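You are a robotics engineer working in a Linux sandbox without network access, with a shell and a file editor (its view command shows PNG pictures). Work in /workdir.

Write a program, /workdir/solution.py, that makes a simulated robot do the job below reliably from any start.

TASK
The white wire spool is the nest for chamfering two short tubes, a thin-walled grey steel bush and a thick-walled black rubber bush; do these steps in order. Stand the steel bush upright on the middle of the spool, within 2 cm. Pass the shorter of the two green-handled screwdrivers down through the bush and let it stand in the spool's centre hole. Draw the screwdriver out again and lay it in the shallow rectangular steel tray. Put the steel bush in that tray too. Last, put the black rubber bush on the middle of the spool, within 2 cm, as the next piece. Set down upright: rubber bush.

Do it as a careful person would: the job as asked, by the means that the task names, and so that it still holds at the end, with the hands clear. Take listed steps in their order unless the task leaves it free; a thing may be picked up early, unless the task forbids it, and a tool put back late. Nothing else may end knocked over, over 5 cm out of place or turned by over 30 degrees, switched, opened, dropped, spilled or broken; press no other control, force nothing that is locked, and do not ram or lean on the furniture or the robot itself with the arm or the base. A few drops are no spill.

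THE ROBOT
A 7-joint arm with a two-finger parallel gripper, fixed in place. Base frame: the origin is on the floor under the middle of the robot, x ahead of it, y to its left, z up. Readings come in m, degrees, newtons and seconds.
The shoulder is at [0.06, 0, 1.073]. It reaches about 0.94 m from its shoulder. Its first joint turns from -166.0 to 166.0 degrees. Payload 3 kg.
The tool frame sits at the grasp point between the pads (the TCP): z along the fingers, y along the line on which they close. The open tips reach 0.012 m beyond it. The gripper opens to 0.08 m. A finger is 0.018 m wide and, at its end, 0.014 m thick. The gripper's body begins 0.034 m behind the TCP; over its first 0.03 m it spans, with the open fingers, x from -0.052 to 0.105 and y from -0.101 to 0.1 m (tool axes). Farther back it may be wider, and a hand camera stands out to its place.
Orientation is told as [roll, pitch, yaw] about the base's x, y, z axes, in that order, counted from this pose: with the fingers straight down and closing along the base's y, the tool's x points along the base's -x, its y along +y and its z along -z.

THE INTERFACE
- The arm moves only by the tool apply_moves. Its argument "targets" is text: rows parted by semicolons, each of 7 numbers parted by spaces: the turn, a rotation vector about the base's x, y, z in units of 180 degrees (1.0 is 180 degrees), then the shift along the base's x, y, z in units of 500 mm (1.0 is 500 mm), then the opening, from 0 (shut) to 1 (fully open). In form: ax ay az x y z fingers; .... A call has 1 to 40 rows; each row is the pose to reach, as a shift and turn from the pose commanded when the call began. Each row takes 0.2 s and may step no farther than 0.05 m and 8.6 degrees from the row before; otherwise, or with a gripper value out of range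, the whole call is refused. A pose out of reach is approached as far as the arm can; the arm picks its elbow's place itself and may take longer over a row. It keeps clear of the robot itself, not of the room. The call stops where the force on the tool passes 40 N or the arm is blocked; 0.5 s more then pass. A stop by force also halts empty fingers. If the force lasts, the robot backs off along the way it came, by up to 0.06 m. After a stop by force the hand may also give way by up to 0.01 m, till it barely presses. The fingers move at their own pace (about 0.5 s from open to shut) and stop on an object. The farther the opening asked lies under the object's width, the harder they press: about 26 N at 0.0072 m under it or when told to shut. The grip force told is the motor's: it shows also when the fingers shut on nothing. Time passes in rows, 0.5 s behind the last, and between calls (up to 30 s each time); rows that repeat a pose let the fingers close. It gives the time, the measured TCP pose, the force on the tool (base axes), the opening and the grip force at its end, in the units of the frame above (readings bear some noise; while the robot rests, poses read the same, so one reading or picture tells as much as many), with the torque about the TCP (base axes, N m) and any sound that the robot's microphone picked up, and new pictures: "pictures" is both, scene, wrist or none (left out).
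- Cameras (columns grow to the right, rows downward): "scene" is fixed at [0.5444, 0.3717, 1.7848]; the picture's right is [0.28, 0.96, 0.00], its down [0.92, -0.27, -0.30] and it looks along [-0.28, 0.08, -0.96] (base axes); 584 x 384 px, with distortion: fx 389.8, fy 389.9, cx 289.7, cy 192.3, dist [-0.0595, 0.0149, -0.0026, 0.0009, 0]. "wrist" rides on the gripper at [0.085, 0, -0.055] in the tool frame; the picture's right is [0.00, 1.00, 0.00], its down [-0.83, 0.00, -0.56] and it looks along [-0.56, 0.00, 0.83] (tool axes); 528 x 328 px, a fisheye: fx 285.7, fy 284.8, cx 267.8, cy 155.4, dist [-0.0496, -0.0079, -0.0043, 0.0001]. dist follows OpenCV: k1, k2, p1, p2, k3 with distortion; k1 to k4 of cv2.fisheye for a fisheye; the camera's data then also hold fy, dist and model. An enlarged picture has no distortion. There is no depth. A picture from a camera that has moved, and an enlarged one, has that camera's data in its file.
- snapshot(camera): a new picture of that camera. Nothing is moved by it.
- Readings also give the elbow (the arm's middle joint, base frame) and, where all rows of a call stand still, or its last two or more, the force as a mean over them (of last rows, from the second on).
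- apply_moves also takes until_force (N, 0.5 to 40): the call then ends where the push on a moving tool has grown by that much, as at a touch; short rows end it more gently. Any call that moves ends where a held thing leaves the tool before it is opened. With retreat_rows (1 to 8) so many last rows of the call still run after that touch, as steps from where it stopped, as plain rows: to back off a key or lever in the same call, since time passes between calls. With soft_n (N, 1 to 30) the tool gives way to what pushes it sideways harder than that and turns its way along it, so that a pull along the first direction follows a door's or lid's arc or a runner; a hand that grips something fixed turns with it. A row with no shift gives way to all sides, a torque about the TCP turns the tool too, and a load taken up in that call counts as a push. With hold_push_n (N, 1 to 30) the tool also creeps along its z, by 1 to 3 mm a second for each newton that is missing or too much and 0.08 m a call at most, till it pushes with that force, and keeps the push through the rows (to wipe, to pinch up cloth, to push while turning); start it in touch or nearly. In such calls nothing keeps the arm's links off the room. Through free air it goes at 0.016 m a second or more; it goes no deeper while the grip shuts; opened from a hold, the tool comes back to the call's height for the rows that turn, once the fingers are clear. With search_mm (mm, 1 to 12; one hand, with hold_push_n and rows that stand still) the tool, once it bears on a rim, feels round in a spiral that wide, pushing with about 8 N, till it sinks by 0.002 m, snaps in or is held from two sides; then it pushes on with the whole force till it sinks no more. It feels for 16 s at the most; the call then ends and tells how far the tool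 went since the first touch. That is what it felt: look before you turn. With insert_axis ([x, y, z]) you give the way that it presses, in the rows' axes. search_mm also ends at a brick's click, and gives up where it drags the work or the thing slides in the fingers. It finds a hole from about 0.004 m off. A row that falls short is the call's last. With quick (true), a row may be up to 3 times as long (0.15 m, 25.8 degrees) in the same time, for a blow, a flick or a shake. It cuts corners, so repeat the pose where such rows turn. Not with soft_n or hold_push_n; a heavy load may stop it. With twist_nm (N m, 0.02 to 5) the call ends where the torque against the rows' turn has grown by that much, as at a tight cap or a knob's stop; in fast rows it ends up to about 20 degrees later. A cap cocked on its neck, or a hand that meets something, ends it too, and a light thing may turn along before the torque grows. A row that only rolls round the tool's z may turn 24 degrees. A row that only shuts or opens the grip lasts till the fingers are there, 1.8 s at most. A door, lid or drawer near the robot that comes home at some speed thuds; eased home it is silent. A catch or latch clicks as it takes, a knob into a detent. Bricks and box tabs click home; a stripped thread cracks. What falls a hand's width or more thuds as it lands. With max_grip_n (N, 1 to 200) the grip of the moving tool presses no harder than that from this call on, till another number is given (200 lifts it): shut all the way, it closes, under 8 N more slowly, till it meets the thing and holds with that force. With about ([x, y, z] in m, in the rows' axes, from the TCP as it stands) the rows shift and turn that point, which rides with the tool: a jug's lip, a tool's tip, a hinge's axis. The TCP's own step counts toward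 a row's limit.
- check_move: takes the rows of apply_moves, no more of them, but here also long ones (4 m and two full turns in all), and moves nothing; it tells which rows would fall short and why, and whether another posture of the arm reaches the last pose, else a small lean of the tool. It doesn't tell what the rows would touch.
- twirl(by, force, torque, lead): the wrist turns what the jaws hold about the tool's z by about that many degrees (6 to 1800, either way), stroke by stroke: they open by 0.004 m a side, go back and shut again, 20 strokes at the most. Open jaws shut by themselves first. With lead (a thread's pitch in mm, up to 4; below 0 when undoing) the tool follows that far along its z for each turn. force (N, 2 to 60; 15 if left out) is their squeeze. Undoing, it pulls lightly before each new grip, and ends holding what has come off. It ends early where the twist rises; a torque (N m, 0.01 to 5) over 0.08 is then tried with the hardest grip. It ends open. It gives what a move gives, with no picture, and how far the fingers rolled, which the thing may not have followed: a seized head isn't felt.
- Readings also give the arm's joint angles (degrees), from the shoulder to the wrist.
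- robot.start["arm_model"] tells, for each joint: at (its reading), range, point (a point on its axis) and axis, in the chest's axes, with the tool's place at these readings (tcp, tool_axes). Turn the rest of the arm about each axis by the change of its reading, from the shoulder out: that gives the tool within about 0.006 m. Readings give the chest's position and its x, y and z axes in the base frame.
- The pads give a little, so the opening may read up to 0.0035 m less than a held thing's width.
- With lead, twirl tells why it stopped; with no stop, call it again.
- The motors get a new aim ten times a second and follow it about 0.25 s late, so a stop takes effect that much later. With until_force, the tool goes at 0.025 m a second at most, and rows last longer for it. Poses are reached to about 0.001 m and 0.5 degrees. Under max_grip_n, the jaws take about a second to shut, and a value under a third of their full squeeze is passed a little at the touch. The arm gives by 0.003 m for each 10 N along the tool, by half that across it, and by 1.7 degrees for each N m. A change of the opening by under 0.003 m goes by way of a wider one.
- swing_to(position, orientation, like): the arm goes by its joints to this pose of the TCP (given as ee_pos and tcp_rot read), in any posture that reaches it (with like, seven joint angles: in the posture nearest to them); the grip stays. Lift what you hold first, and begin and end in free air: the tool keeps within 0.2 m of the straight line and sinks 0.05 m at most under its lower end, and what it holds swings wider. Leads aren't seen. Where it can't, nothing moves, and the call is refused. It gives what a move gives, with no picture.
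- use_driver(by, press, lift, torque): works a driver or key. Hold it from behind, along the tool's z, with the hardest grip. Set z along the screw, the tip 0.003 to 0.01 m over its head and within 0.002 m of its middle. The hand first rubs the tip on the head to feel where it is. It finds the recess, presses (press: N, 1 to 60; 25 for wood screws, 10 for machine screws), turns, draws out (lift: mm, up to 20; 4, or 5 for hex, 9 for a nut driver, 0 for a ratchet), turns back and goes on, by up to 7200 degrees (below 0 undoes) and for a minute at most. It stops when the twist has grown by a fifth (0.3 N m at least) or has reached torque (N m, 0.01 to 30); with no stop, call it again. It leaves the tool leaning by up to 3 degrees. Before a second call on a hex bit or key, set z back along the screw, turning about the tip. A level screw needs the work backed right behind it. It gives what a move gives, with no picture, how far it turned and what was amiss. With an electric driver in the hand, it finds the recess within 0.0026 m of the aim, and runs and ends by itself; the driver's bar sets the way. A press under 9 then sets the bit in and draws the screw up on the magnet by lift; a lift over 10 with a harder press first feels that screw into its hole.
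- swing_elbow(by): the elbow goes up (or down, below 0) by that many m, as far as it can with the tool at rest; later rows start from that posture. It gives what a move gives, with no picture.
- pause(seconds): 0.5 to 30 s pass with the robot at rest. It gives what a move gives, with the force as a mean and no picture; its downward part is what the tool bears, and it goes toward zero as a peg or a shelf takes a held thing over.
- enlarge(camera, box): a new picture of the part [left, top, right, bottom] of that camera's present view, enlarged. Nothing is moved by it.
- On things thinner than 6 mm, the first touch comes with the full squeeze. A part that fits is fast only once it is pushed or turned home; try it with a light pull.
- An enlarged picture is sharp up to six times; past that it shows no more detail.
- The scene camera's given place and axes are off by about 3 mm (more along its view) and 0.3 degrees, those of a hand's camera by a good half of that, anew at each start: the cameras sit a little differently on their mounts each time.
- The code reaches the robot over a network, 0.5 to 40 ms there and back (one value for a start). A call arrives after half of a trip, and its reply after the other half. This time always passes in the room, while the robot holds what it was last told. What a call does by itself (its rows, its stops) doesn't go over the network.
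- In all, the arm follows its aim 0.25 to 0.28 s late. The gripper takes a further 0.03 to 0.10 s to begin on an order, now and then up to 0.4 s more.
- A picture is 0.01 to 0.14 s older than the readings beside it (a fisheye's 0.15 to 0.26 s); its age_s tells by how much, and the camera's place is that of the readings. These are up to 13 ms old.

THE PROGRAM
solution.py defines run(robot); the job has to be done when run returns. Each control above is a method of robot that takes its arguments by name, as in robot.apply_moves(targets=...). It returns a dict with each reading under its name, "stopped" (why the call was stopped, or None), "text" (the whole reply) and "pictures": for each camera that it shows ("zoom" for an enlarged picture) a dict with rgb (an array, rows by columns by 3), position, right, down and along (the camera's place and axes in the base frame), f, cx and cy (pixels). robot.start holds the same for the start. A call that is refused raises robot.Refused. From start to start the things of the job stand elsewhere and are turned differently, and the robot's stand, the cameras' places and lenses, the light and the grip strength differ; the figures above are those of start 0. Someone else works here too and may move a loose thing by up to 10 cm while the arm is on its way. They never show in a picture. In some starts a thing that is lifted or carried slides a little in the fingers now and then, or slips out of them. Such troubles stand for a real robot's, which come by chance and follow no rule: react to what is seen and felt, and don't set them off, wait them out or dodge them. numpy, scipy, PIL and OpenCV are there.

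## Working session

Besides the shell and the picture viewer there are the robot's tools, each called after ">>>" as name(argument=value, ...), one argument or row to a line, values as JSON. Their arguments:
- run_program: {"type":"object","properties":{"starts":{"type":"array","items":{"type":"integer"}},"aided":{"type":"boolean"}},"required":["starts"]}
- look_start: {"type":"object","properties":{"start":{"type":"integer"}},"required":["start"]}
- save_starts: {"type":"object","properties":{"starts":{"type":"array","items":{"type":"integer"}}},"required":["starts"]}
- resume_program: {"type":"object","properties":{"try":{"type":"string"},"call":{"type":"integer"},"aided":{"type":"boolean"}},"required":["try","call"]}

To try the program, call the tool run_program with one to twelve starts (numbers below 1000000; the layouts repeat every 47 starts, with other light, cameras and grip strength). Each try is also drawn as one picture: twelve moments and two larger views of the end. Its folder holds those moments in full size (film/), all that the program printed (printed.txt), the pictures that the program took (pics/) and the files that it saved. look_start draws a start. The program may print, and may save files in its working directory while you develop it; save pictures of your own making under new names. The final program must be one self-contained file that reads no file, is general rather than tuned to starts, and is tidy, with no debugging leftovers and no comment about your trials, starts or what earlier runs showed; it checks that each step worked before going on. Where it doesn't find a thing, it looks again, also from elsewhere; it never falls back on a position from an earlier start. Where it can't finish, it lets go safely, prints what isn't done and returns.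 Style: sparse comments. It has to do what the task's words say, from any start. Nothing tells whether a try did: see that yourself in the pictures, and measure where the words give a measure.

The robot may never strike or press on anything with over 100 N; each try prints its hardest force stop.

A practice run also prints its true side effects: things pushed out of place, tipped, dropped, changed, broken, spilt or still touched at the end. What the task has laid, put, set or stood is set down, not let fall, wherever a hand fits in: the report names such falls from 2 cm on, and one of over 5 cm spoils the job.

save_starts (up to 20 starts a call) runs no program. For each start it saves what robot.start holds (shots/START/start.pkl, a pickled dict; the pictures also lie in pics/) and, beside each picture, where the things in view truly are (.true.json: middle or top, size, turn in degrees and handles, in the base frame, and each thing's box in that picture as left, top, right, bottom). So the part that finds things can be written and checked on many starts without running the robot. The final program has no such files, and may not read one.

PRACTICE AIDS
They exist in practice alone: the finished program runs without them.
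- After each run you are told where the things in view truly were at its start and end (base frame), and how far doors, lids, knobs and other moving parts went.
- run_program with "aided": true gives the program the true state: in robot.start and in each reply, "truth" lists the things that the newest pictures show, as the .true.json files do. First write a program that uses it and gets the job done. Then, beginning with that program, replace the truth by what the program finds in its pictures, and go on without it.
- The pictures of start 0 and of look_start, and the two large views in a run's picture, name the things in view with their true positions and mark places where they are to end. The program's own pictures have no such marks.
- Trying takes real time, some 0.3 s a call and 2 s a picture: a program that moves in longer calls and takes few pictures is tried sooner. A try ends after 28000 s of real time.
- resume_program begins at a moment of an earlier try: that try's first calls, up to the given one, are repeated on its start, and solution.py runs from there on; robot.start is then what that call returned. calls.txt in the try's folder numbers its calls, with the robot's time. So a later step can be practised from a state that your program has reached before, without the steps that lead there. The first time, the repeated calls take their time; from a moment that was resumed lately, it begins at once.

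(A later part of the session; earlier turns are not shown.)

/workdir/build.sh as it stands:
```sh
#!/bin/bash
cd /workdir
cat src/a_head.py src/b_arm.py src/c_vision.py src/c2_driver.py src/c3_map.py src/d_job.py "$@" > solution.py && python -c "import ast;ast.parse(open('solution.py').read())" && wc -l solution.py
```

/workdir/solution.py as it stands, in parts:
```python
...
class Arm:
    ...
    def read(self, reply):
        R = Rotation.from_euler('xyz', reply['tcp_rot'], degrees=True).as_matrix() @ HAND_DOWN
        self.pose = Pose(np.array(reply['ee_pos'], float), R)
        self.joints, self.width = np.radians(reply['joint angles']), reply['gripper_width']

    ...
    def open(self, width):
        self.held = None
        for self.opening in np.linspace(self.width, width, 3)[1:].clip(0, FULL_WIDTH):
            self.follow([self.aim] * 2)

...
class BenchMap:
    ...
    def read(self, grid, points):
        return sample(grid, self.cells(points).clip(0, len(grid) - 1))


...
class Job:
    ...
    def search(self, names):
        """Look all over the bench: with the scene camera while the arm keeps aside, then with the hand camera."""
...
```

```bash
cd /workdir && ./build.sh && cp solution.py old/final_037.py && cp -r src old/src_037 && python - <<'EOF'
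import ast,re,collections
s=open('solution.py').read(); t=ast.parse(s)
print('long lines',[i+1 for i,l in enumerate(s.split('\n')) if len(l)>120])
names=collections.Counter(re.findall(r'[A-Za-z_]\w*',s))
defs=[n.name for n in ast.walk(t) if isinstance(n,(ast.FunctionDef,ast.ClassDef))]
defs+=[x.id for n in t.body if isinstance(n,ast.Assign) for tg in n.targets for x in ast.walk(tg) if isinstance(x,ast.Name)]
print('unused',[d for d in defs if names[d]<2])
for f in ast.walk(t):
    if isinstance(f,ast.FunctionDef):
        st={n.id for n in ast.walk(f) if isinstance(n,ast.Name) and isinstance(n.ctx,ast.Store)}|{a.arg for a in f.args.args}
        ld={n.id for n in ast.walk(f) if isinstance(n,ast.Name) and isinstance(n.ctx,ast.Load)}
        u=[x for x in st-ld if not x.startswith('_') and x!='self']
        if u: print(f.name,u)
print([l for l in s.split('\n') if re.search(r'open\(|truth|pickle|print\(',l)])
EOF
```

```text
1923 solution.py
long lines []
unused []
['    def open(self, width):', '            self.open(OPEN_WIDTH[name])', '        arm.open(OPEN_WIDTH[name])', "        print(f'{trouble}; trying again')", '            arm.open(OPEN_WIDTH[trouble.name])', '            arm.open(max(arm.width, 0.05))', "        print(f'Giving up: {error}.')", "        print('Not done: the job could not be begun.')", "            print(f'Not done: {step.words}.')"]
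```

>>> run_program(
  starts=[355,366,367,368,369,370,371,372,373,374,375,376],
)

```text
start 355: the program ran to its end; ended at 319 s after 232 calls; force stops 0; side effects: none; picture: runs/037_start355/film.png
truly, at the start (base frame, m): steel bush middle [0.205, 0.583, 0.77], turned 134.0 degrees; winding wire spool middle [0.293, 0.453, 0.787], turned -34.0 degrees; short screwdriver middle [0.09, 0.716, 0.77], turned -30.0 degrees; parts tray top [0.482, 0.647, 0.764], turned -4.0 degrees; hard rubber bush middle [0.637, 0.333, 0.773], turned -82.0 degrees; winding wire middle [0.188, 0.445, 0.76]
truly, at the end (base frame, m): steel bush middle [0.516, 0.606, 0.774], turned 70.0 degrees; winding wire spool middle [0.293, 0.453, 0.787], turned -34.0 degrees; short screwdriver middle [0.484, 0.643, 0.774], turned 22.0 degrees; parts tray top [0.482, 0.647, 0.764], turned -4.0 degrees; hard rubber bush middle [0.294, 0.453, 0.828], turned -38.0 degrees; parts tray middle [0.482, 0.647, 0.772], turned -4.0 degrees; slot insulating paper middle [0.68, 0.734, 0.76], its own corners [[0.723, 0.756, 0.76], [0.65, 0.771, 0.76], [0.637, 0.712, 0.76], [0.711, 0.697, 0.76]], 100% lying open; plastic tub middle [0.714, 0.488, 0.803], turned 135.0 degrees; finned motor housing middle [0.655, 0.888, 0.827], turned 135.0 degrees; leather wallet middle [0.771, 0.683, 0.774], turned 121.0 degrees; thin screwdriver middle [0.456, 0.917, 0.766], turned -98.0 degrees; winding wire middle [0.188, 0.445, 0.76]; hexagonal pot middle [0.409, 0.996, 0.78], turned 141.0 degrees
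truly, parts that move: tare key slides from 0 (shut) to 2 (open) mm: -0 at the start, -0 to -0 on the way, -0 at the end; combination pliers handle turns from 0 (shut) to 32 (open) degrees: 0 at the start, 0 to 0 on the way, 0 at the end

start 366: the program ran to its end; ended at 254 s after 192 calls; force stops 0; side effects: none; picture: runs/037_start366/film.png
truly, at the start (base frame, m): steel bush middle [0.121, 0.641, 0.77], turned -46.0 degrees; winding wire spool middle [0.327, 0.437, 0.787], turned -36.0 degrees; short screwdriver middle [0.275, 0.667, 0.77], turned 174.0 degrees; parts tray top [0.508, 0.546, 0.764], turned -7.0 degrees; hard rubber bush middle [0.529, 0.233, 0.773], turned -155.0 degrees; winding wire middle [0.221, 0.431, 0.761]
truly, at the end (base frame, m): steel bush middle [0.538, 0.506, 0.774], turned -97.0 degrees; winding wire spool middle [0.327, 0.437, 0.787], turned -36.0 degrees; short screwdriver middle [0.507, 0.546, 0.774], turned 17.0 degrees; parts tray top [0.508, 0.546, 0.764], turned -7.0 degrees; hard rubber bush middle [0.325, 0.435, 0.828], turned -165.0 degrees; parts tray middle [0.508, 0.546, 0.772], turned -7.0 degrees; plastic tub middle [0.75, 0.453, 0.803], turned 135.0 degrees; slot insulating paper middle [0.716, 0.699, 0.76], its own corners [[0.758, 0.72, 0.76], [0.685, 0.736, 0.76], [0.673, 0.677, 0.76], [0.746, 0.662, 0.76]], 100% lying open; leather wallet middle [0.806, 0.647, 0.774], turned 121.0 degrees; winding wire middle [0.221, 0.431, 0.761]; finned motor housing middle [0.691, 0.853, 0.827], turned 135.0 degrees
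truly, parts that move: combination pliers handle turns from 0 (shut) to 32 (open) degrees: 0 at the start, 0 to 0 on the way, 0 at the end; tare key slides from 0 (shut) to 2 (open) mm: -0 at the start, -0 to -0 on the way, -0 at the end

start 367: the program ran to its end; ended at 454 s after 372 calls; force stops 0; side effects: none; picture: runs/037_start367/film.png
truly, at the start (base frame, m): steel bush middle [0.268, 0.429, 0.77], turned 18.0 degrees; winding wire spool middle [0.413, 0.313, 0.787], turned -56.0 degrees; short screwdriver middle [0.275, 0.538, 0.77], turned -143.0 degrees; parts tray top [0.496, 0.501, 0.764], turned -139.0 degrees; hard rubber bush middle [0.576, 0.264, 0.773], turned -45.0 degrees; winding wire middle [0.337, 0.377, 0.774]
truly, at the end (base frame, m): steel bush middle [0.468, 0.532, 0.774], turned -31.0 degrees; winding wire spool middle [0.413, 0.313, 0.787], turned -56.0 degrees; short screwdriver middle [0.495, 0.5, 0.774], turned 42.0 degrees; parts tray top [0.496, 0.502, 0.764], turned -139.0 degrees; hard rubber bush middle [0.413, 0.312, 0.828], turned -16.0 degrees; parts tray middle [0.496, 0.502, 0.772], turned -139.0 degrees; winding wire middle [0.337, 0.377, 0.774]; slot insulating paper middle [0.68, 0.663, 0.76], its own corners [[0.723, 0.685, 0.76], [0.65, 0.7, 0.76], [0.637, 0.642, 0.76], [0.711, 0.626, 0.76]], 100% lying open; plastic tub middle [0.714, 0.417, 0.803], turned 135.0 degrees; finned motor housing middle [0.655, 0.818, 0.827], turned 135.0 degrees; leather wallet middle [0.771, 0.612, 0.774], turned 121.0 degrees; thin screwdriver middle [0.456, 0.846, 0.766], turned -98.0 degrees; hexagonal pot middle [0.409, 0.925, 0.78], turned 141.0 degrees
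truly, parts that move: combination pliers handle turns from 0 (shut) to 32 (open) degrees: 0 at the start, 0 to 0 on the way, 0 at the end
the steel bush slipped out of the fingers; trying again
the short screwdriver slipped out of the fingers; trying again
the short screwdriver slipped out of the fingers; trying again
the steel bush slipped out of the fingers; trying again
the rubber bush slipped out of the fingers; trying again

start 368: the program ran to its end; ended at 427 s after 423 calls; force stops 0; side effects: spare bushes tipped; picture: runs/037_start368/film.png
truly, at the start (base frame, m): steel bush middle [0.223, 0.504, 0.77], turned 153.0 degrees; winding wire spool middle [0.322, 0.445, 0.787], turned 36.0 degrees; short screwdriver middle [-0.017, 0.817, 0.77], turned -133.0 degrees; parts tray top [0.581, 0.631, 0.764], turned -37.0 degrees; hard rubber bush middle [0.455, 0.299, 0.773], turned -43.0 degrees; winding wire middle [0.289, 0.352, 0.74]
truly, at the end (base frame, m): steel bush middle [0.589, 0.582, 0.774], turned 156.0 degrees; winding wire spool middle [0.322, 0.445, 0.787], turned 36.0 degrees; short screwdriver middle [0.581, 0.631, 0.774], turned -12.0 degrees; parts tray top [0.581, 0.631, 0.764], turned -37.0 degrees; grey fan top cover middle [0.202, 1.011, 0.833], turned 175.0 degrees; grey fan stator middle [0.202, 1.011, 0.853], turned 175.0 degrees; grey fan bottom cover middle [0.202, 1.011, 0.794], turned 175.0 degrees; parts tray middle [0.581, 0.631, 0.772], turned -37.0 degrees; thin screwdriver middle [0.491, 0.952, 0.766], turned -98.0 degrees; combination pliers handle middle [0.327, 1.044, 0.767], turned to 0.0 degrees (shut 0.0, open 32.0); hexagonal pot middle [0.444, 1.031, 0.78], turned 141.0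 degrees; combination pliers middle [0.309, 1.035, 0.767], turned -99.0 degrees
truly, parts that move: combination pliers handle turns from 0 (shut) to 32 (open) degrees: 0 at the start, 0 to 0 on the way, 0 at the end; tare key slides from 0 (shut) to 2 (open) mm: -0 at the start, -0 to -0 on the way, -0 at the end
the steel bush slipped out of the fingers; trying again
the short screwdriver slipped out of the fingers; trying again
the steel bush slipped out of the fingers; trying again
the steel bush slipped out of the fingers; trying again
the rubber bush slipped out of the fingers; trying again
Giving up: the rubber bush could not be found.
Not done: stand the rubber bush on the spool.

start 369: the program ran to its end; ended at 243 s after 181 calls; force stops 0; side effects: none; picture: runs/037_start369/film.png
truly, at the start (base frame, m): steel bush middle [0.18, 0.733, 0.77], turned -83.0 degrees; winding wire spool middle [0.328, 0.457, 0.787], turned 147.0 degrees; short screwdriver middle [0.123, 0.611, 0.77], turned 158.0 degrees; parts tray top [0.484, 0.679, 0.764], turned -51.0 degrees; hard rubber bush middle [0.473, 0.327, 0.773], turned 144.0 degrees; winding wire middle [0.445, 0.44, 0.777]; parts tray middle [0.484, 0.679, 0.772], turned -51.0 degrees
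truly, at the end (base frame, m): steel bush middle [0.476, 0.628, 0.774], turned -44.0 degrees; winding wire spool middle [0.328, 0.457, 0.787], turned 147.0 degrees; short screwdriver middle [0.502, 0.662, 0.774], turned -26.0 degrees; parts tray top [0.484, 0.679, 0.764], turned -51.0 degrees; hard rubber bush middle [0.328, 0.457, 0.828], turned 159.0 degrees; parts tray middle [0.484, 0.679, 0.772], turned -51.0 degrees; winding wire middle [0.445, 0.44, 0.777]; slot insulating paper middle [0.68, 0.734, 0.76], its own corners [[0.723, 0.756, 0.76], [0.65, 0.771, 0.76], [0.637, 0.712, 0.76], [0.711, 0.697, 0.76]], 100% lying open; plastic tub middle [0.714, 0.488, 0.803], turned 135.0 degrees; finned motor housing middle [0.655, 0.888, 0.827], turned 135.0 degrees; leather wallet middle [0.771, 0.683, 0.774], turned 121.0 degrees; thin screwdriver middle [0.456, 0.917, 0.766], turned -98.0 degrees; hexagonal pot middle [0.409, 0.996, 0.78], turned 141.0 degrees
truly, parts that move: combination pliers handle turns from 0 (shut) to 32 (open) degrees: 0 at the start, 0 to 0 on the way, 0 at the end

start 370: the program ran to its end; ended at 232 s after 177 calls; force stops 0; side effects: none; picture: runs/037_start370/film.png
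truly, at the start (base frame, m): steel bush middle [0.607, 0.202, 0.77], turned 173.0 degrees; winding wire spool middle [0.545, 0.105, 0.788], turned 94.0 degrees; short screwdriver middle [0.679, 0.306, 0.77], turned 32.0 degrees; parts tray top [0.818, 0.079, 0.764], turned 103.0 degrees; hard rubber bush middle [0.584, -0.058, 0.773], turned -9.0 degrees; winding wire middle [0.584, 0.112, 0.768]
truly, at the end (base frame, m): steel bush middle [0.792, 0.034, 0.774], turned 79.0 degrees; winding wire spool middle [0.545, 0.105, 0.788], turned 94.0 degrees; short screwdriver middle [0.82, 0.077, 0.774], turned -77.0 degrees; parts tray top [0.818, 0.079, 0.764], turned 103.0 degrees; hard rubber bush middle [0.544, 0.107, 0.829], turned 20.0 degrees; parts tray middle [0.818, 0.079, 0.772], turned 103.0 degrees; winding wire middle [0.584, 0.112, 0.768]; slot insulating paper middle [1.0, -0.012, 0.76], its own corners [[1.046, -0.027, 0.76], [1.005, 0.036, 0.76], [0.954, 0.003, 0.76], [0.995, -0.06, 0.76]], 100% lying open; plastic tub middle [0.85, -0.21, 0.803], turned 90.0 degrees; finned motor housing middle [1.092, 0.115, 0.827], turned 90.0 degrees; leather wallet middle [1.028, -0.112, 0.774], turned 76.0 degrees; thin screwdriver middle [0.971, 0.276, 0.766], turned -143.0 degrees; hexagonal pot middle [0.993, 0.365, 0.78], turned 96.0 degrees
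truly, parts that move: combination pliers handle turns from 0 (shut) to 32 (open) degrees: 0 at the start, 0 to 0 on the way, 0 at the end

start 371: the program ran to its end; ended at 405 s after 332 calls; force stops 0; side effects: none; picture: runs/037_start371/film.png
truly, at the start (base frame, m): steel bush middle [0.657, 0.119, 0.77], turned 46.0 degrees; winding wire spool middle [0.519, 0.267, 0.788], turned 111.0 degrees; short screwdriver middle [0.558, 0.513, 0.77], turned -66.0 degrees; parts tray top [0.816, 0.121, 0.764], turned -177.0 degrees; hard rubber bush middle [0.625, -0.042, 0.773], turned -73.0 degrees; winding wire middle [0.578, 0.262, 0.767]
truly, at the end (base frame, m): steel bush middle [0.784, 0.08, 0.774], turned -54.0 degrees; winding wire spool middle [0.519, 0.267, 0.788], turned 111.0 degrees; short screwdriver middle [0.818, 0.121, 0.774], turned -21.0 degrees; parts tray top [0.816, 0.121, 0.764], turned -177.0 degrees; hard rubber bush middle [0.518, 0.267, 0.829], turned -42.0 degrees; parts tray middle [0.816, 0.121, 0.772], turned -177.0 degrees; plastic tub middle [0.85, -0.16, 0.803], turned 90.0 degrees; slot insulating paper middle [1.0, 0.038, 0.76], its own corners [[1.046, 0.023, 0.76], [1.005, 0.086, 0.76], [0.954, 0.053, 0.76], [0.995, -0.009, 0.76]], 100% lying open; winding wire middle [0.578, 0.262, 0.767]; finned motor housing middle [1.092, 0.165, 0.827], turned 90.0 degrees; leather wallet middle [1.028, -0.062, 0.774], turned 76.0 degrees; thin screwdriver middle [0.971, 0.326, 0.766], turned -143.0 degrees
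truly, parts that move: tare key slides from 0 (shut) to 2 (open) mm: -0 at the start, -0 to -0 on the way, -0 at the end; combination pliers handle turns from 0 (shut) to 32 (open) degrees: 0 at the start, 0 to 0 on the way, 0 at the end
the arm was stopped on its way; trying again
the arm was stopped on its way; trying again
the arm was stopped on its way; trying again
the arm was stopped on its way; trying again
the arm was stopped on its way; trying again

start 372: the program ran to its end; ended at 246 s after 181 calls; force stops 0; side effects: none; picture: runs/037_start372/film.png
truly, at the start (base frame, m): steel bush middle [0.246, 0.686, 0.77], turned -37.0 degrees; winding wire spool middle [0.357, 0.527, 0.788], turned 98.0 degrees; short screwdriver middle [0.156, 0.605, 0.77], turned -163.0 degrees; parts tray top [0.448, 0.712, 0.764], turned 150.0 degrees; hard rubber bush middle [0.356, 0.376, 0.773], turned -75.0 degrees
truly, at the end (base frame, m): steel bush middle [0.461, 0.664, 0.774], turned -157.0 degrees; winding wire spool middle [0.357, 0.527, 0.788], turned 98.0 degrees; short screwdriver middle [0.447, 0.713, 0.774], turned -6.0 degrees; parts tray top [0.448, 0.712, 0.764], turned 150.0 degrees; hard rubber bush middle [0.358, 0.528, 0.829], turned -42.0 degrees; parts tray middle [0.448, 0.712, 0.772], turned 150.0 degrees; winding wire middle [0.417, 0.526, 0.768]; slot insulating paper middle [0.716, 0.769, 0.76], its own corners [[0.758, 0.791, 0.76], [0.685, 0.806, 0.76], [0.673, 0.748, 0.76], [0.746, 0.732, 0.76]], 100% lying open; thin screwdriver middle [0.491, 0.952, 0.766], turned -98.0 degrees; finned motor housing middle [0.691, 0.924, 0.827], turned 135.0 degrees; plastic tub middle [0.75, 0.523, 0.803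], turned 135.0 degrees; hexagonal pot middle [0.444, 1.031, 0.78], turned 141.0 degrees; grey fan top cover middle [0.202, 1.011, 0.833], turned 175.0 degrees; leather wallet middle [0.806, 0.718, 0.774], turned 121.0 degrees; grey fan stator middle [0.202, 1.011, 0.853], turned 175.0 degrees; combination pliers handle middle [0.327, 1.044, 0.767], turned to 0.0 degrees (shut 0.0, open 32.0)
truly, parts that move: combination pliers handle turns from 0 (shut) to 32 (open) degrees: 0 at the start, 0 to 0 on the way, 0 at the end

start 373: the program ran to its end; ended at 323 s after 255 calls; force stops 0; side effects: none; picture: runs/037_start373/film.png
truly, at the start (base frame, m): steel bush middle [0.647, 0.291, 0.77], turned -21.0 degrees; winding wire spool middle [0.505, 0.195, 0.787], turned 120.0 degrees; short screwdriver middle [0.52, 0.614, 0.77], turned 144.0 degrees; parts tray top [0.832, 0.103, 0.764], turned -171.0 degrees; hard rubber bush middle [0.623, -0.091, 0.773], turned 75.0 degrees; winding wire middle [0.607, 0.159, 0.775]
truly, at the end (base frame, m): steel bush middle [0.791, 0.136, 0.774], turned -125.0 degrees; winding wire spool middle [0.505, 0.195, 0.787], turned 120.0 degrees; short screwdriver middle [0.831, 0.103, 0.774], turned 9.0 degrees; parts tray top [0.832, 0.103, 0.764], turned -171.0 degrees; hard rubber bush middle [0.507, 0.194, 0.828], turned 121.0 degrees; parts tray middle [0.832, 0.103, 0.772], turned -171.0 degrees; winding wire middle [0.607, 0.159, 0.775]; slot insulating paper middle [1.0, 0.038, 0.76], its own corners [[1.046, 0.023, 0.76], [1.005, 0.086, 0.76], [0.955, 0.053, 0.76], [0.995, -0.01, 0.76]], 100% lying open; finned motor housing middle [1.092, 0.165, 0.827], turned 90.0 degrees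; plastic tub middle [0.85, -0.16, 0.803], turned 90.0 degrees; thin screwdriver middle [0.971, 0.326, 0.766], turned -143.0 degrees; leather wallet middle [1.028, -0.062, 0.774], turned 76.0 degrees; hexagonal pot middle [0.993, 0.415, 0.78], turned 96.0 degrees; combination pliers handle middle [0.92, 0.507, 0.767], turned to 0.0 degrees (shut 0.0, open 32.0)
truly, parts that move: combination pliers handle turns from 0 (shut) to 32 (open) degrees: 0 at the start, 0 to 0 on the way, 0 at the end; tare key slides from 0 (shut) to 2 (open) mm: -0 at the start, -0 to -0 on the way, -0 at the end
the steel bush slipped out of the fingers; trying again
the steel bush slipped out of the fingers; trying again
the short screwdriver slipped out of the fingers; trying again

start 374: the program ran to its end; ended at 317 s after 234 calls; force stops 0; side effects: none; picture: runs/037_start374/film.png
truly, at the start (base frame, m): steel bush middle [0.219, 0.639, 0.77], turned -55.0 degrees; winding wire spool middle [0.088, 0.576, 0.787], turned -99.0 degrees; short screwdriver middle [-0.039, 0.741, 0.77], turned -176.0 degrees; parts tray top [0.397, 0.65, 0.764], turned -136.0 degrees; hard rubber bush middle [0.303, 0.371, 0.773], turned 28.0 degrees
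truly, at the end (base frame, m): steel bush middle [0.398, 0.599, 0.774], turned -155.0 degrees; winding wire spool middle [0.088, 0.576, 0.787], turned -99.0 degrees; short screwdriver middle [0.4, 0.649, 0.774], turned 44.0 degrees; parts tray top [0.397, 0.65, 0.764], turned -136.0 degrees; hard rubber bush middle [0.089, 0.576, 0.828], turned 45.0 degrees; parts tray middle [0.397, 0.65, 0.772], turned -136.0 degrees; plastic tub middle [0.643, 0.488, 0.803], turned 135.0 degrees; slot insulating paper middle [0.609, 0.734, 0.76], its own corners [[0.652, 0.756, 0.76], [0.579, 0.771, 0.76], [0.567, 0.712, 0.76], [0.64, 0.697, 0.76]], 100% lying open; finned motor housing middle [0.585, 0.888, 0.827], turned 135.0 degrees; leather wallet middle [0.7, 0.683, 0.774], turned 121.0 degrees; winding wire middle [0.061, 0.698, 0.776]; thin screwdriver middle [0.385, 0.917, 0.766], turned -98.0 degrees
truly, parts that move: combination pliers handle turns from 0 (shut) to 32 (open) degrees: 0 at the start, 0 to 0 on the way, 0 at the end; tare key slides from 0 (shut) to 2 (open) mm: -0 at the start, -0 to -0 on the way, -0 at the end
the steel bush slipped out of the fingers; trying again

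start 375: the program ran to its end; ended at 254 s after 208 calls; force stops 0; side effects: none; picture: runs/037_start375/film.png
truly, at the start (base frame, m): steel bush middle [0.252, 0.402, 0.77], turned 16.0 degrees; winding wire spool middle [0.357, 0.286, 0.787], turned 24.0 degrees; short screwdriver middle [0.097, 0.566, 0.77], turned -68.0 degrees; parts tray top [0.567, 0.484, 0.764], turned 49.0 degrees; hard rubber bush middle [0.581, 0.209, 0.773], turned 146.0 degrees; parts tray middle [0.567, 0.484, 0.772], turned 49.0 degrees; winding wire middle [0.307, 0.202, 0.74]
truly, at the end (base frame, m): steel bush middle [0.569, 0.435, 0.774], turned -107.0 degrees; winding wire spool middle [0.357, 0.286, 0.787], turned 24.0 degrees; short screwdriver middle [0.566, 0.488, 0.774], turned 49.0 degrees; parts tray top [0.567, 0.484, 0.764], turned 49.0 degrees; hard rubber bush middle [0.358, 0.287, 0.828], turned 176.0 degrees; parts tray middle [0.567, 0.484, 0.772], turned 49.0 degrees; plastic tub middle [0.714, 0.417, 0.803], turned 135.0 degrees; slot insulating paper middle [0.68, 0.663, 0.76], its own corners [[0.723, 0.685, 0.76], [0.65, 0.7, 0.76], [0.637, 0.642, 0.76], [0.711, 0.626, 0.76]], 100% lying open; leather wallet middle [0.771, 0.612, 0.774], turned 121.0 degrees; finned motor housing middle [0.655, 0.818, 0.827], turned 135.0 degrees; rewound fan stator middle [0.919, 0.283, 0.837], turned -155.0 degrees; burnt fan stator middle [0.94, 0.559, 0.837], turned 155.0 degrees; rewound fan bottom cover middle [0.919, 0.283, 0.778], turned -155.0 degrees
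truly, parts that move: combination pliers handle turns from 0 (shut) to 32 (open) degrees: 0 at the start, 0 to 0 on the way, 0 at the end; tare key slides from 0 (shut) to 2 (open) mm: -0 at the start, -0 to -0 on the way, -0 at the end

start 376: the program ran to its end; ended at 236 s after 170 calls; force stops 0; side effects: none; picture: runs/037_start376/film.png
truly, at the start (base frame, m): steel bush middle [0.121, 0.771, 0.77], turned -105.0 degrees; winding wire spool middle [0.343, 0.432, 0.787], turned -9.0 degrees; short screwdriver middle [0.016, 0.673, 0.77], turned -6.0 degrees; parts tray top [0.502, 0.639, 0.764], turned 156.0 degrees; hard rubber bush middle [0.561, 0.319, 0.773], turned 148.0 degrees; winding wire middle [0.251, 0.38, 0.76]
truly, at the end (base frame, m): steel bush middle [0.518, 0.592, 0.774], turned 155.0 degrees; winding wire spool middle [0.343, 0.432, 0.787], turned -9.0 degrees; short screwdriver middle [0.503, 0.638, 0.774], turned -24.0 degrees; parts tray top [0.502, 0.639, 0.764], turned 156.0 degrees; hard rubber bush middle [0.343, 0.431, 0.828], turned 177.0 degrees; parts tray middle [0.502, 0.639, 0.772], turned 156.0 degrees; plastic tub middle [0.714, 0.488, 0.803], turned 135.0 degrees; slot insulating paper middle [0.68, 0.734, 0.76], its own corners [[0.723, 0.756, 0.76], [0.65, 0.771, 0.76], [0.637, 0.712, 0.76], [0.711, 0.697, 0.76]], 100% lying open; leather wallet middle [0.771, 0.683, 0.774], turned 121.0 degrees; finned motor housing middle [0.655, 0.888, 0.827], turned 135.0 degrees; winding wire middle [0.251, 0.38, 0.76]; thin screwdriver middle [0.456, 0.917, 0.766], turned -98.0 degrees
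truly, parts that move: combination pliers handle turns from 0 (shut) to 32 (open) degrees: 0 at the start, 0 to 0 on the way, 0 at the end; tare key slides from 0 (shut) to 2 (open) mm: -0 at the start, -0 to -0 on the way, -0 at the end
```

View /workdir/runs/037_start368/film.png

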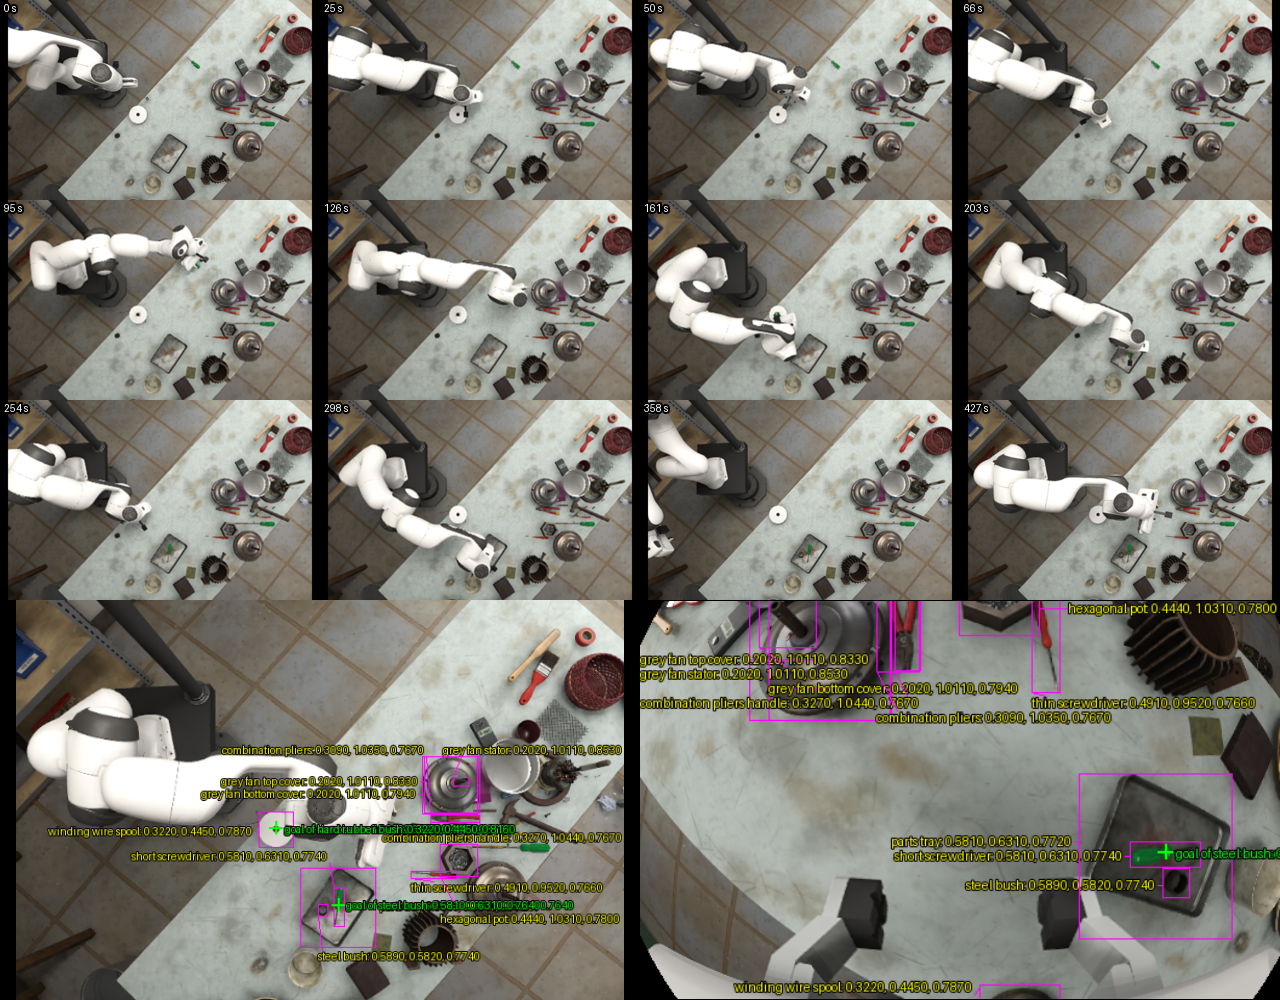

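```bash
cd /workdir && cat um.py; ls runs/037_start368/pics | grep png | sort -n | tail -75 | tr '\n' ' '
```

```text
import sys, glob, os, cv2, numpy as np
run=sys.argv[1]; lo=int(sys.argv[2]); hi=int(sys.argv[3])
fs=[f for f in sorted(glob.glob(f'runs/{run}/pics/*.png')) if lo<=int(os.path.basename(f)[:3])<=hi]
if len(sys.argv)>4: fs=[f for f in fs if sys.argv[4] in f]
W,H=396,246
ims=[]
for f in fs:
    im=cv2.imread(f); s=min(W/im.shape[1],H/im.shape[0]); im=cv2.resize(im,None,fx=s,fy=s,interpolation=cv2.INTER_AREA)
    t=np.zeros((H,W,3),np.uint8); t[:im.shape[0],:im.shape[1]]=im[:H,:W]
    cv2.putText(t,os.path.basename(f)[:-4],(3,14),0,0.5,(0,255,255),1); ims.append(t)
while len(ims)%4: ims.append(np.zeros((H,W,3),np.uint8))
cv2.imwrite('pics/a.png',np.vstack([np.hstack(ims[i:i+4]) for i in range(0,len(ims),4)]))
print(len(fs))
363_zoom.png 364_zoom.png 365_zoom.png 366_zoom.png 367_zoom.png 368_zoom.png 369_zoom.png 370_zoom.png 371_zoom.png 372_zoom.png 375_wrist.png 376_zoom.png 377_zoom.png 378_zoom.png 379_zoom.png 380_zoom.png 381_zoom.png 384_wrist.png 385_zoom.png 386_zoom.png 387_zoom.png 388_zoom.png 389_zoom.png 390_zoom.png 391_zoom.png 394_wrist.png 395_zoom.png 396_zoom.png 398_zoom.png 399_zoom.png 400_zoom.png 401_zoom.png 402_zoom.png 405_wrist.png 406_zoom.png 407_zoom.png 408_zoom.png 409_zoom.png 410_zoom.png 411_zoom.png 414_wrist.png 415_zoom.png 416_zoom.png 417_zoom.png 418_zoom.png 419_zoom.png 420_zoom.png 423_wrist.png 424_zoom.png 427_wrist.png 428_zoom.png 429_zoom.png 430_zoom.png 431_zoom.png 435_wrist.png 436_zoom.png 437_zoom.png 438_zoom.png 439_zoom.png 440_zoom.png 441_zoom.png 444_wrist.png 445_zoom.png 446_zoom.png 447_zoom.png 448_zoom.png 449_zoom.png 450_zoom.png 453_wrist.png 454_zoom.png 455_zoom.png 456_zoom.png 457_zoom.png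 458_zoom.png 459_zoom.png 
```

```bash
cd /workdir && ls runs/037_start368/pics | grep png | grep -v zoom | sort -n | tail -28 | tr '\n' ' '; python um.py 037_start368 290 366 wrist; awk '$2>295 && $2<345' runs/037_start368/calls.txt | grep -v enlarge | tr '\n' ';'
```

```text
220_wrist.png 237_wrist.png 241_wrist.png 244_wrist.png 248_wrist.png 252_wrist.png 257_wrist.png 262_wrist.png 270_wrist.png 284_wrist.png 289_wrist.png 292_wrist.png 296_wrist.png 310_wrist.png 319_wrist.png 328_wrist.png 340_scene.png 358_scene.png 375_wrist.png 384_wrist.png 394_wrist.png 405_wrist.png 414_wrist.png 423_wrist.png 427_wrist.png 435_wrist.png 444_wrist.png 453_wrist.png 5
236 296.0 s apply_moves;237 296.1 s snapshot;238 297.0 s apply_moves;239 298.1 s apply_moves;240 299.0 s apply_moves;241 299.9 s apply_moves;242 301.6 s apply_moves;243 304.1 s apply_moves;244 305.0 s apply_moves;245 306.1 s apply_moves;246 307.2 s apply_moves;247 309.1 s apply_moves;248 309.2 s check_move;249 310.5 s apply_moves;250 310.5 s snapshot;252 311.0 s check_move;253 315.9 s apply_moves;254 315.9 s snapshot;255 316.6 s check_move;256 319.4 s apply_moves;257 319.4 s snapshot;259 320.4 s check_move;260 321.7 s apply_moves;261 321.7 s snapshot;262 322.8 s apply_moves;263 325.3 s apply_moves;264 326.4 s apply_moves;265 327.9 s apply_moves;266 329.6 s apply_moves;267 329.8 s check_move;268 331.8 s apply_moves;269 333.5 s apply_moves;270 334.6 s apply_moves;271 335.7 s apply_moves;272 335.8 s check_move;273 337.5 s apply_moves;274 337.5 s snapshot;281 339.7 s check_move;282 344.0 s apply_moves;283 344.0 s snapshot;
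```

View /workdir/pics/a.png

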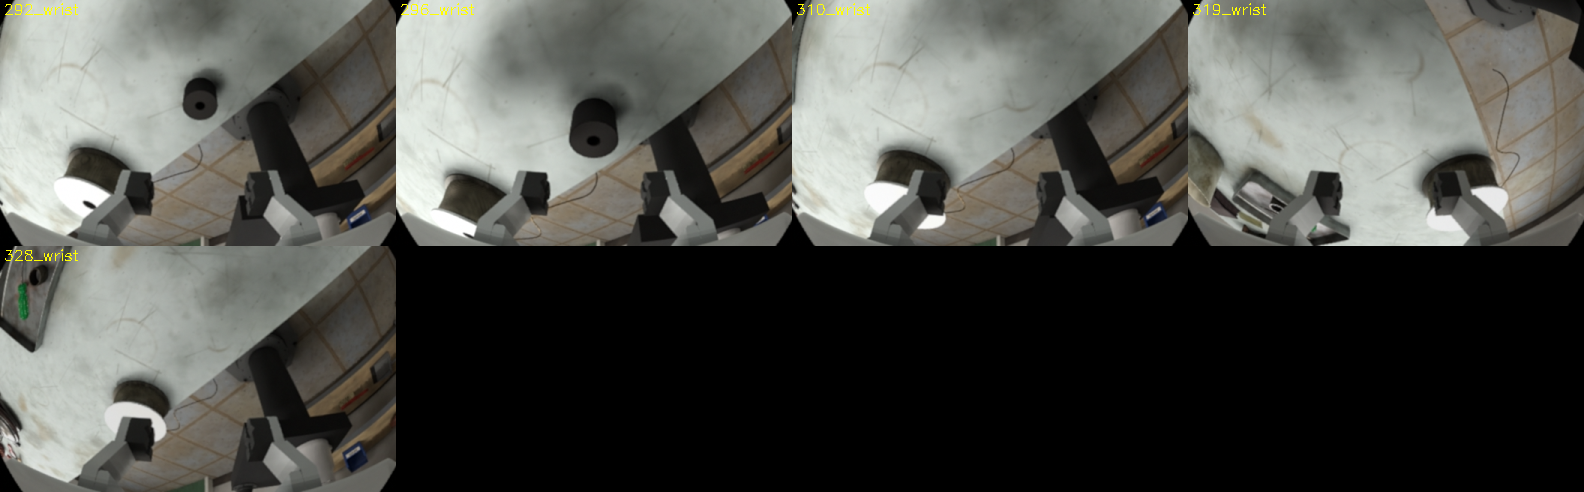

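```bash
cd /workdir && python - <<'EOF'
import cv2,numpy as np
a=[cv2.imread(f'runs/037_start368/pics/{n}_scene.png') for n in ('000','340','358')]
cv2.imwrite('pics/a.png',np.vstack([np.hstack([cv2.resize(x,None,fx=1.4,fy=1.4,interpolation=cv2.INTER_CUBIC) for x in a[1:]]),np.hstack([cv2.resize(a[0],None,fx=1.4,fy=1.4,interpolation=cv2.INTER_CUBIC),cv2.resize(a[2][70:262,60:352],(818,538),interpolation=cv2.INTER_CUBIC)])]))
EOF
ls runs/037_start368/film
```

```text
00_0s.png
01_25s.png
02_50s.png
03_66s.png
04_95s.png
05_126s.png
06_161s.png
07_203s.png
08_254s.png
09_298s.png
10_358s.png
11_427s.png
```

View /workdir/pics/a.png

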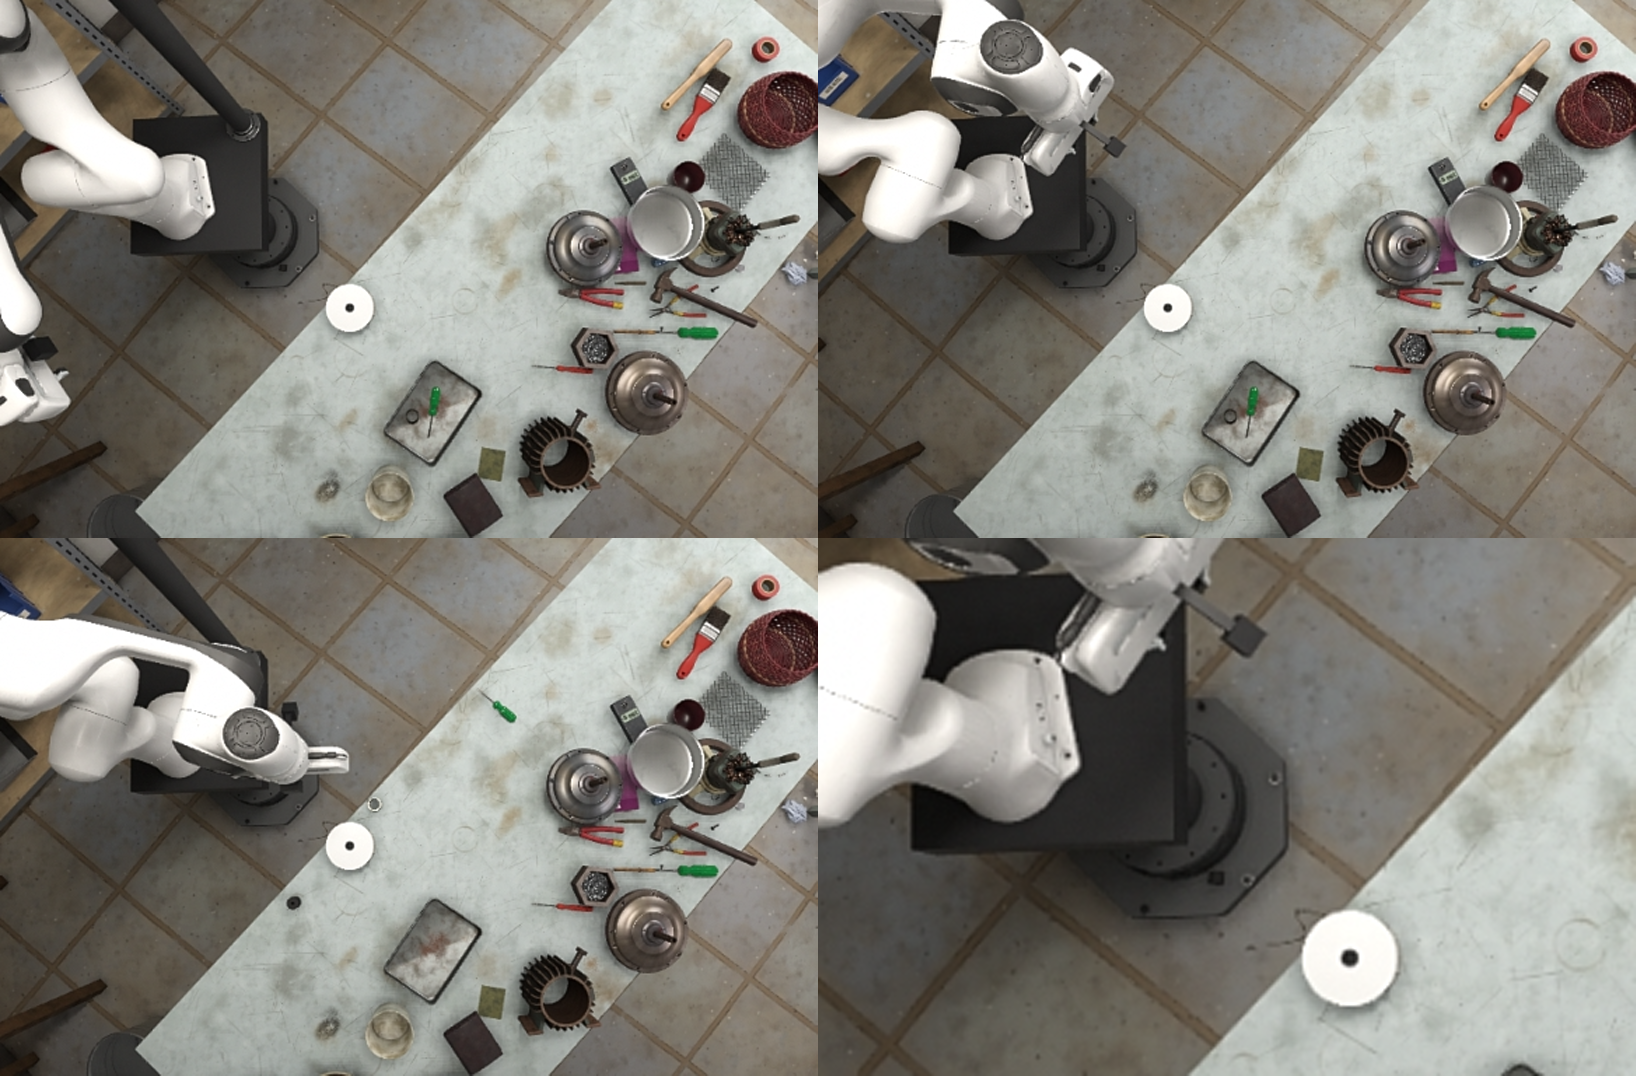

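View /workdir/runs/037_start371/film.png

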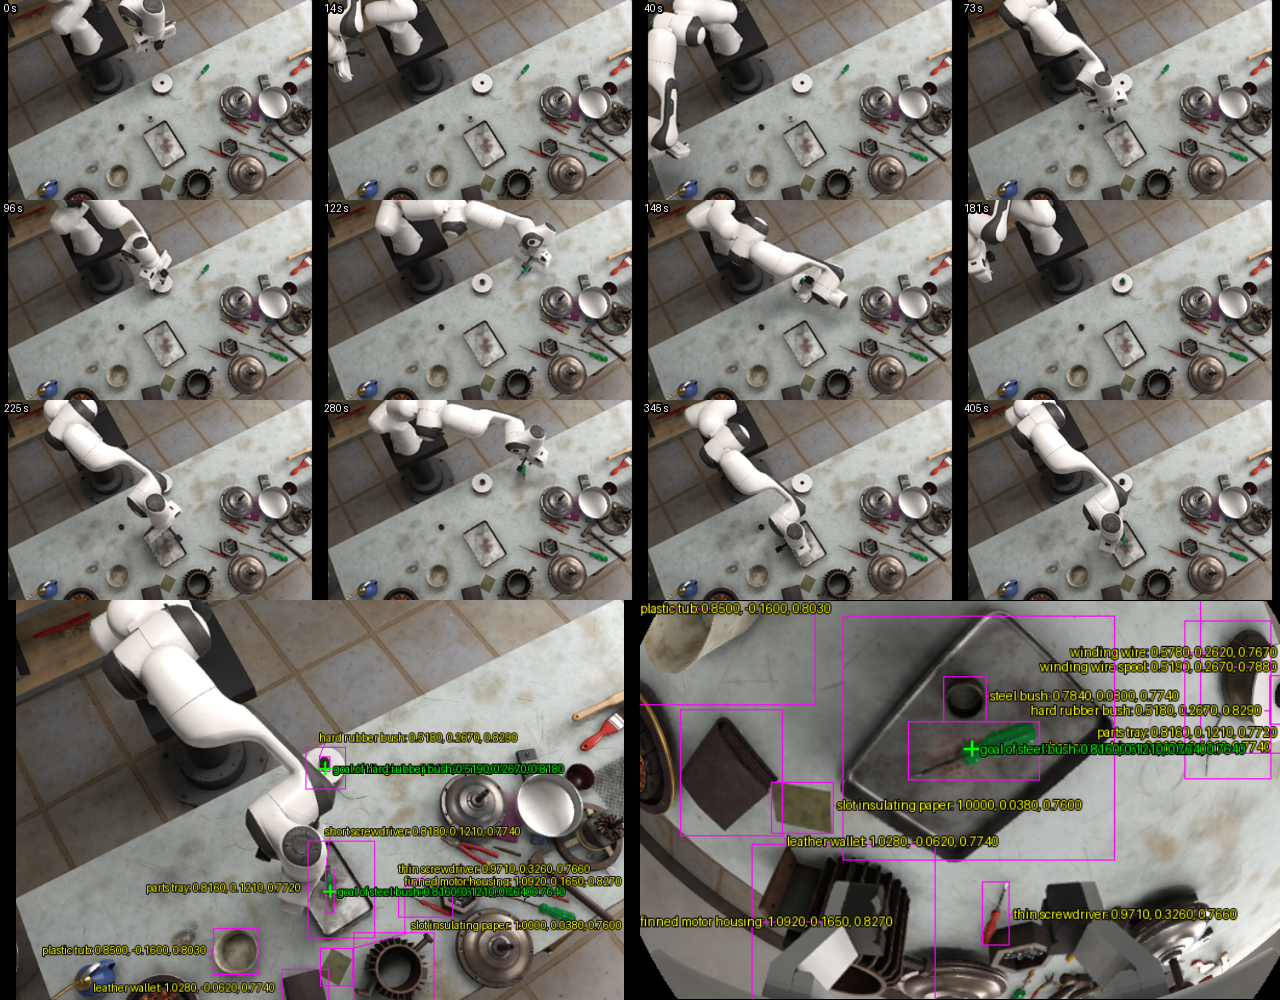

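```bash
cd /workdir && awk '{printf "%s:%s:%s ", $1,$2,substr($4,1,4)} $5{printf "(%s) ",$5}' runs/037_start371/calls.txt | cut -c1-6000; grep -l "stopped on its way" runs/*/printed.txt
```

```text
1:2.8:enla 2:3.1:enla 3:3.5:chec 4:6.0:appl 5:6.0:snap 6:7.2:chec 7:12.6:appl 8:13.7:appl 9:13.7:snap 10:15.1:chec 11:20.6:appl 12:25.1:appl 13:25.1:snap 14:25.8:chec 15:29.3:appl 16:29.3:snap 17:29.8:chec 18:33.0:appl 19:33.0:snap 20:33.5:chec 21:37.0:appl 22:37.0:snap 23:37.5:chec 24:40.3:appl 25:40.3:snap 26:40.8:chec 27:43.1:appl 28:43.1:snap 29:43.7:chec 30:49.1:appl 31:52.8:appl 32:52.8:snap 33:53.2:chec 34:58.5:appl 35:59.6:appl 36:59.6:snap 37:60.0:chec 38:65.3:appl 39:69.0:appl 40:69.1:snap 41:70.0:chec 42:73.1:appl 43:73.1:snap 44:73.2:enla 45:74.0:chec 46:79.4:appl 47:82.7:appl 48:82.7:snap 49:84.0:appl 50:84.9:appl 51:87.5:appl 52:88.6:appl 53:90.1:appl 54:91.8:appl 55:92.0:chec 56:95.7:appl 57:95.7:snap 58:96.9:appl 59:98.7:appl 60:101.0:appl 61:101.9:appl 62:103.1:appl 63:104.0:appl 64:105.9:appl 65:106.1:chec 66:109.2:appl 67:109.2:snap 68:109.5:enla 69:110.5:chec 70:114.8:appl 71:114.8:snap 72:115.4:chec 73:117.2:appl 74:117.2:snap 75:118.2:appl 76:120.8:appl 77:121.9:appl 78:123.4:appl 79:125.2:appl 80:125.3:chec 81:130.8:appl 82:133.0:appl 83:133.0:snap 84:133.9:appl 85:134.9:appl 86:140.2:appl 87:144.6:appl 88:144.6:snap 89:145.6:appl 90:146.5:appl 91:147.6:appl 92:149.7:appl 93:152.2:paus 94:152.3:snap 95:152.5:chec 96:152.5:chec 97:152.6:chec 98:152.6:chec 99:152.6:chec 100:152.7:chec 101:152.7:chec 102:152.8:chec 103:152.8:chec 104:153.9:appl 105:155.8:appl 106:156.0:chec 107:156.0:chec 108:156.0:chec 109:156.1:chec 110:156.1:chec 111:156.1:chec 112:156.2:chec 113:156.2:chec 114:156.2:chec 115:157.0:appl 116:158.3:appl 117:158.4:chec 118:158.5:chec 119:158.5:chec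 120:158.6:chec 121:158.6:chec 122:158.6:chec 123:158.7:chec 124:158.7:chec 125:158.7:chec 126:159.7:appl 127:160.6:appl 128:160.7:chec 129:160.8:chec 130:160.8:chec 131:160.8:chec 132:160.9:chec 133:160.9:chec 134:160.9:chec 135:161.0:chec 136:161.0:chec 137:162.2:appl 138:163.1:appl 139:163.3:chec 140:163.3:chec 141:163.4:chec 142:163.4:chec 143:163.5:chec 144:163.5:chec 145:163.6:chec 146:163.6:chec 147:163.6:chec 148:164.6:appl 149:165.5:appl 150:165.7:chec 151:165.7:chec 152:165.7:chec 153:165.8:chec 154:165.8:chec 155:165.8:chec 156:165.9:chec 157:165.9:chec 158:166.0:chec 159:167.1:appl 160:170.3:swin 161:170.3:chec 162:171.6:appl 163:171.7:snap 164:172.2:chec 165:173.1:appl 166:173.1:snap 167:173.5:chec 168:174.4:appl 169:174.5:snap 170:175.0:chec 171:180.3:appl 172:181.4:appl 173:181.5:snap 174:182.6:chec 175:187.9:appl 176:189.4:appl 177:189.5:snap 178:190.7:chec 179:195.2:appl 180:195.2:snap 181:195.7:chec 182:198.8:appl 183:198.8:snap 184:199.2:chec 185:202.8:appl 186:202.8:snap 187:203.3:chec 188:206.7:appl 189:206.7:snap 190:207.2:chec 191:210.3:appl 192:210.3:snap 193:210.8:chec 194:213.5:appl 195:213.6:snap 196:214.0:chec 197:217.8:appl 198:217.8:snap 199:218.3:chec 200:221.2:appl 201:221.3:snap 202:221.7:chec 203:224.8:appl 204:224.8:snap 205:225.3:chec 206:230.4:appl 207:230.4:snap 208:232.1:chec 209:237.5:appl 210:237.6:snap 211:239.0:chec 212:244.3:appl 213:248.7:appl 214:248.7:snap 215:249.7:appl 216:252.3:appl 217:253.4:appl 218:254.9:appl 219:259.9:appl 220:259.9:snap 221:260.1:chec 222:264.8:appl 223:264.9:snap 224:266.1:appl 225:267.0:appl 226:268.8:appl 227:271.4:appl 228:272.3:appl 229:273.4:appl 230:274.6:appl 231:276.5:appl 232:276.6:chec 233:280.2:appl 234:280.2:snap 235:282.0:chec 236:285.1:appl 237:285.1:snap 238:287.2:chec 239:289.8:appl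 240:289.8:snap 241:290.8:appl 242:291.7:appl 243:294.3:appl 244:295.4:appl 245:296.9:appl 246:298.6:appl 247:298.9:chec 248:304.3:appl 249:305.1:appl 250:305.1:snap 251:306.1:appl 252:307.8:appl 253:310.5:appl 254:311.4:appl 255:312.5:appl 256:313.7:appl 257:315.4:appl 258:315.5:chec 259:319.0:appl 260:319.0:snap 261:320.0:chec 262:323.5:appl 263:323.5:snap 264:323.8:enla 265:324.9:chec 266:327.9:appl 267:327.9:snap 268:329.1:appl 269:331.6:appl 270:332.8:appl 271:334.3:appl 272:336.0:appl 273:336.2:chec 274:341.6:appl 275:342.3:appl 276:342.3:snap 277:343.3:appl 278:344.2:appl 279:345.1:appl 280:346.9:appl 281:349.5:appl 282:350.4:appl 283:351.5:appl 284:352.7:appl 285:354.4:appl 286:354.5:chec 287:355.9:appl 288:355.9:snap 289:356.0:enla 290:356.8:chec 291:359.9:appl 292:359.9:snap 293:360.0:enla 294:360.9:chec 295:362.4:appl 296:362.5:snap 297:363.6:appl 298:364.6:appl 299:367.1:appl 300:368.2:appl 301:369.8:appl 302:371.5:appl 303:371.6:chec 304:375.8:appl 305:375.8:snap 306:376.9:appl 307:377.9:appl 308:378.8:appl 309:379.7:appl 310:381.4:appl 311:383.8:appl 312:384.7:appl 313:385.9:appl 314:387.0:appl 315:388.7:appl 316:388.9:chec 317:391.2:appl 318:391.2:snap 319:391.4:enla 320:391.9:chec 321:395.8:appl 322:395.9:snap 323:396.5:chec 324:398.8:appl 325:398.8:snap 326:399.1:chec 327:400.8:appl 328:400.8:snap 329:400.9:enla 330:402.2:appl 331:403.1:appl 332:404.6:appl 
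runs/027_start34/printed.txt
runs/037_start371/printed.txt
```

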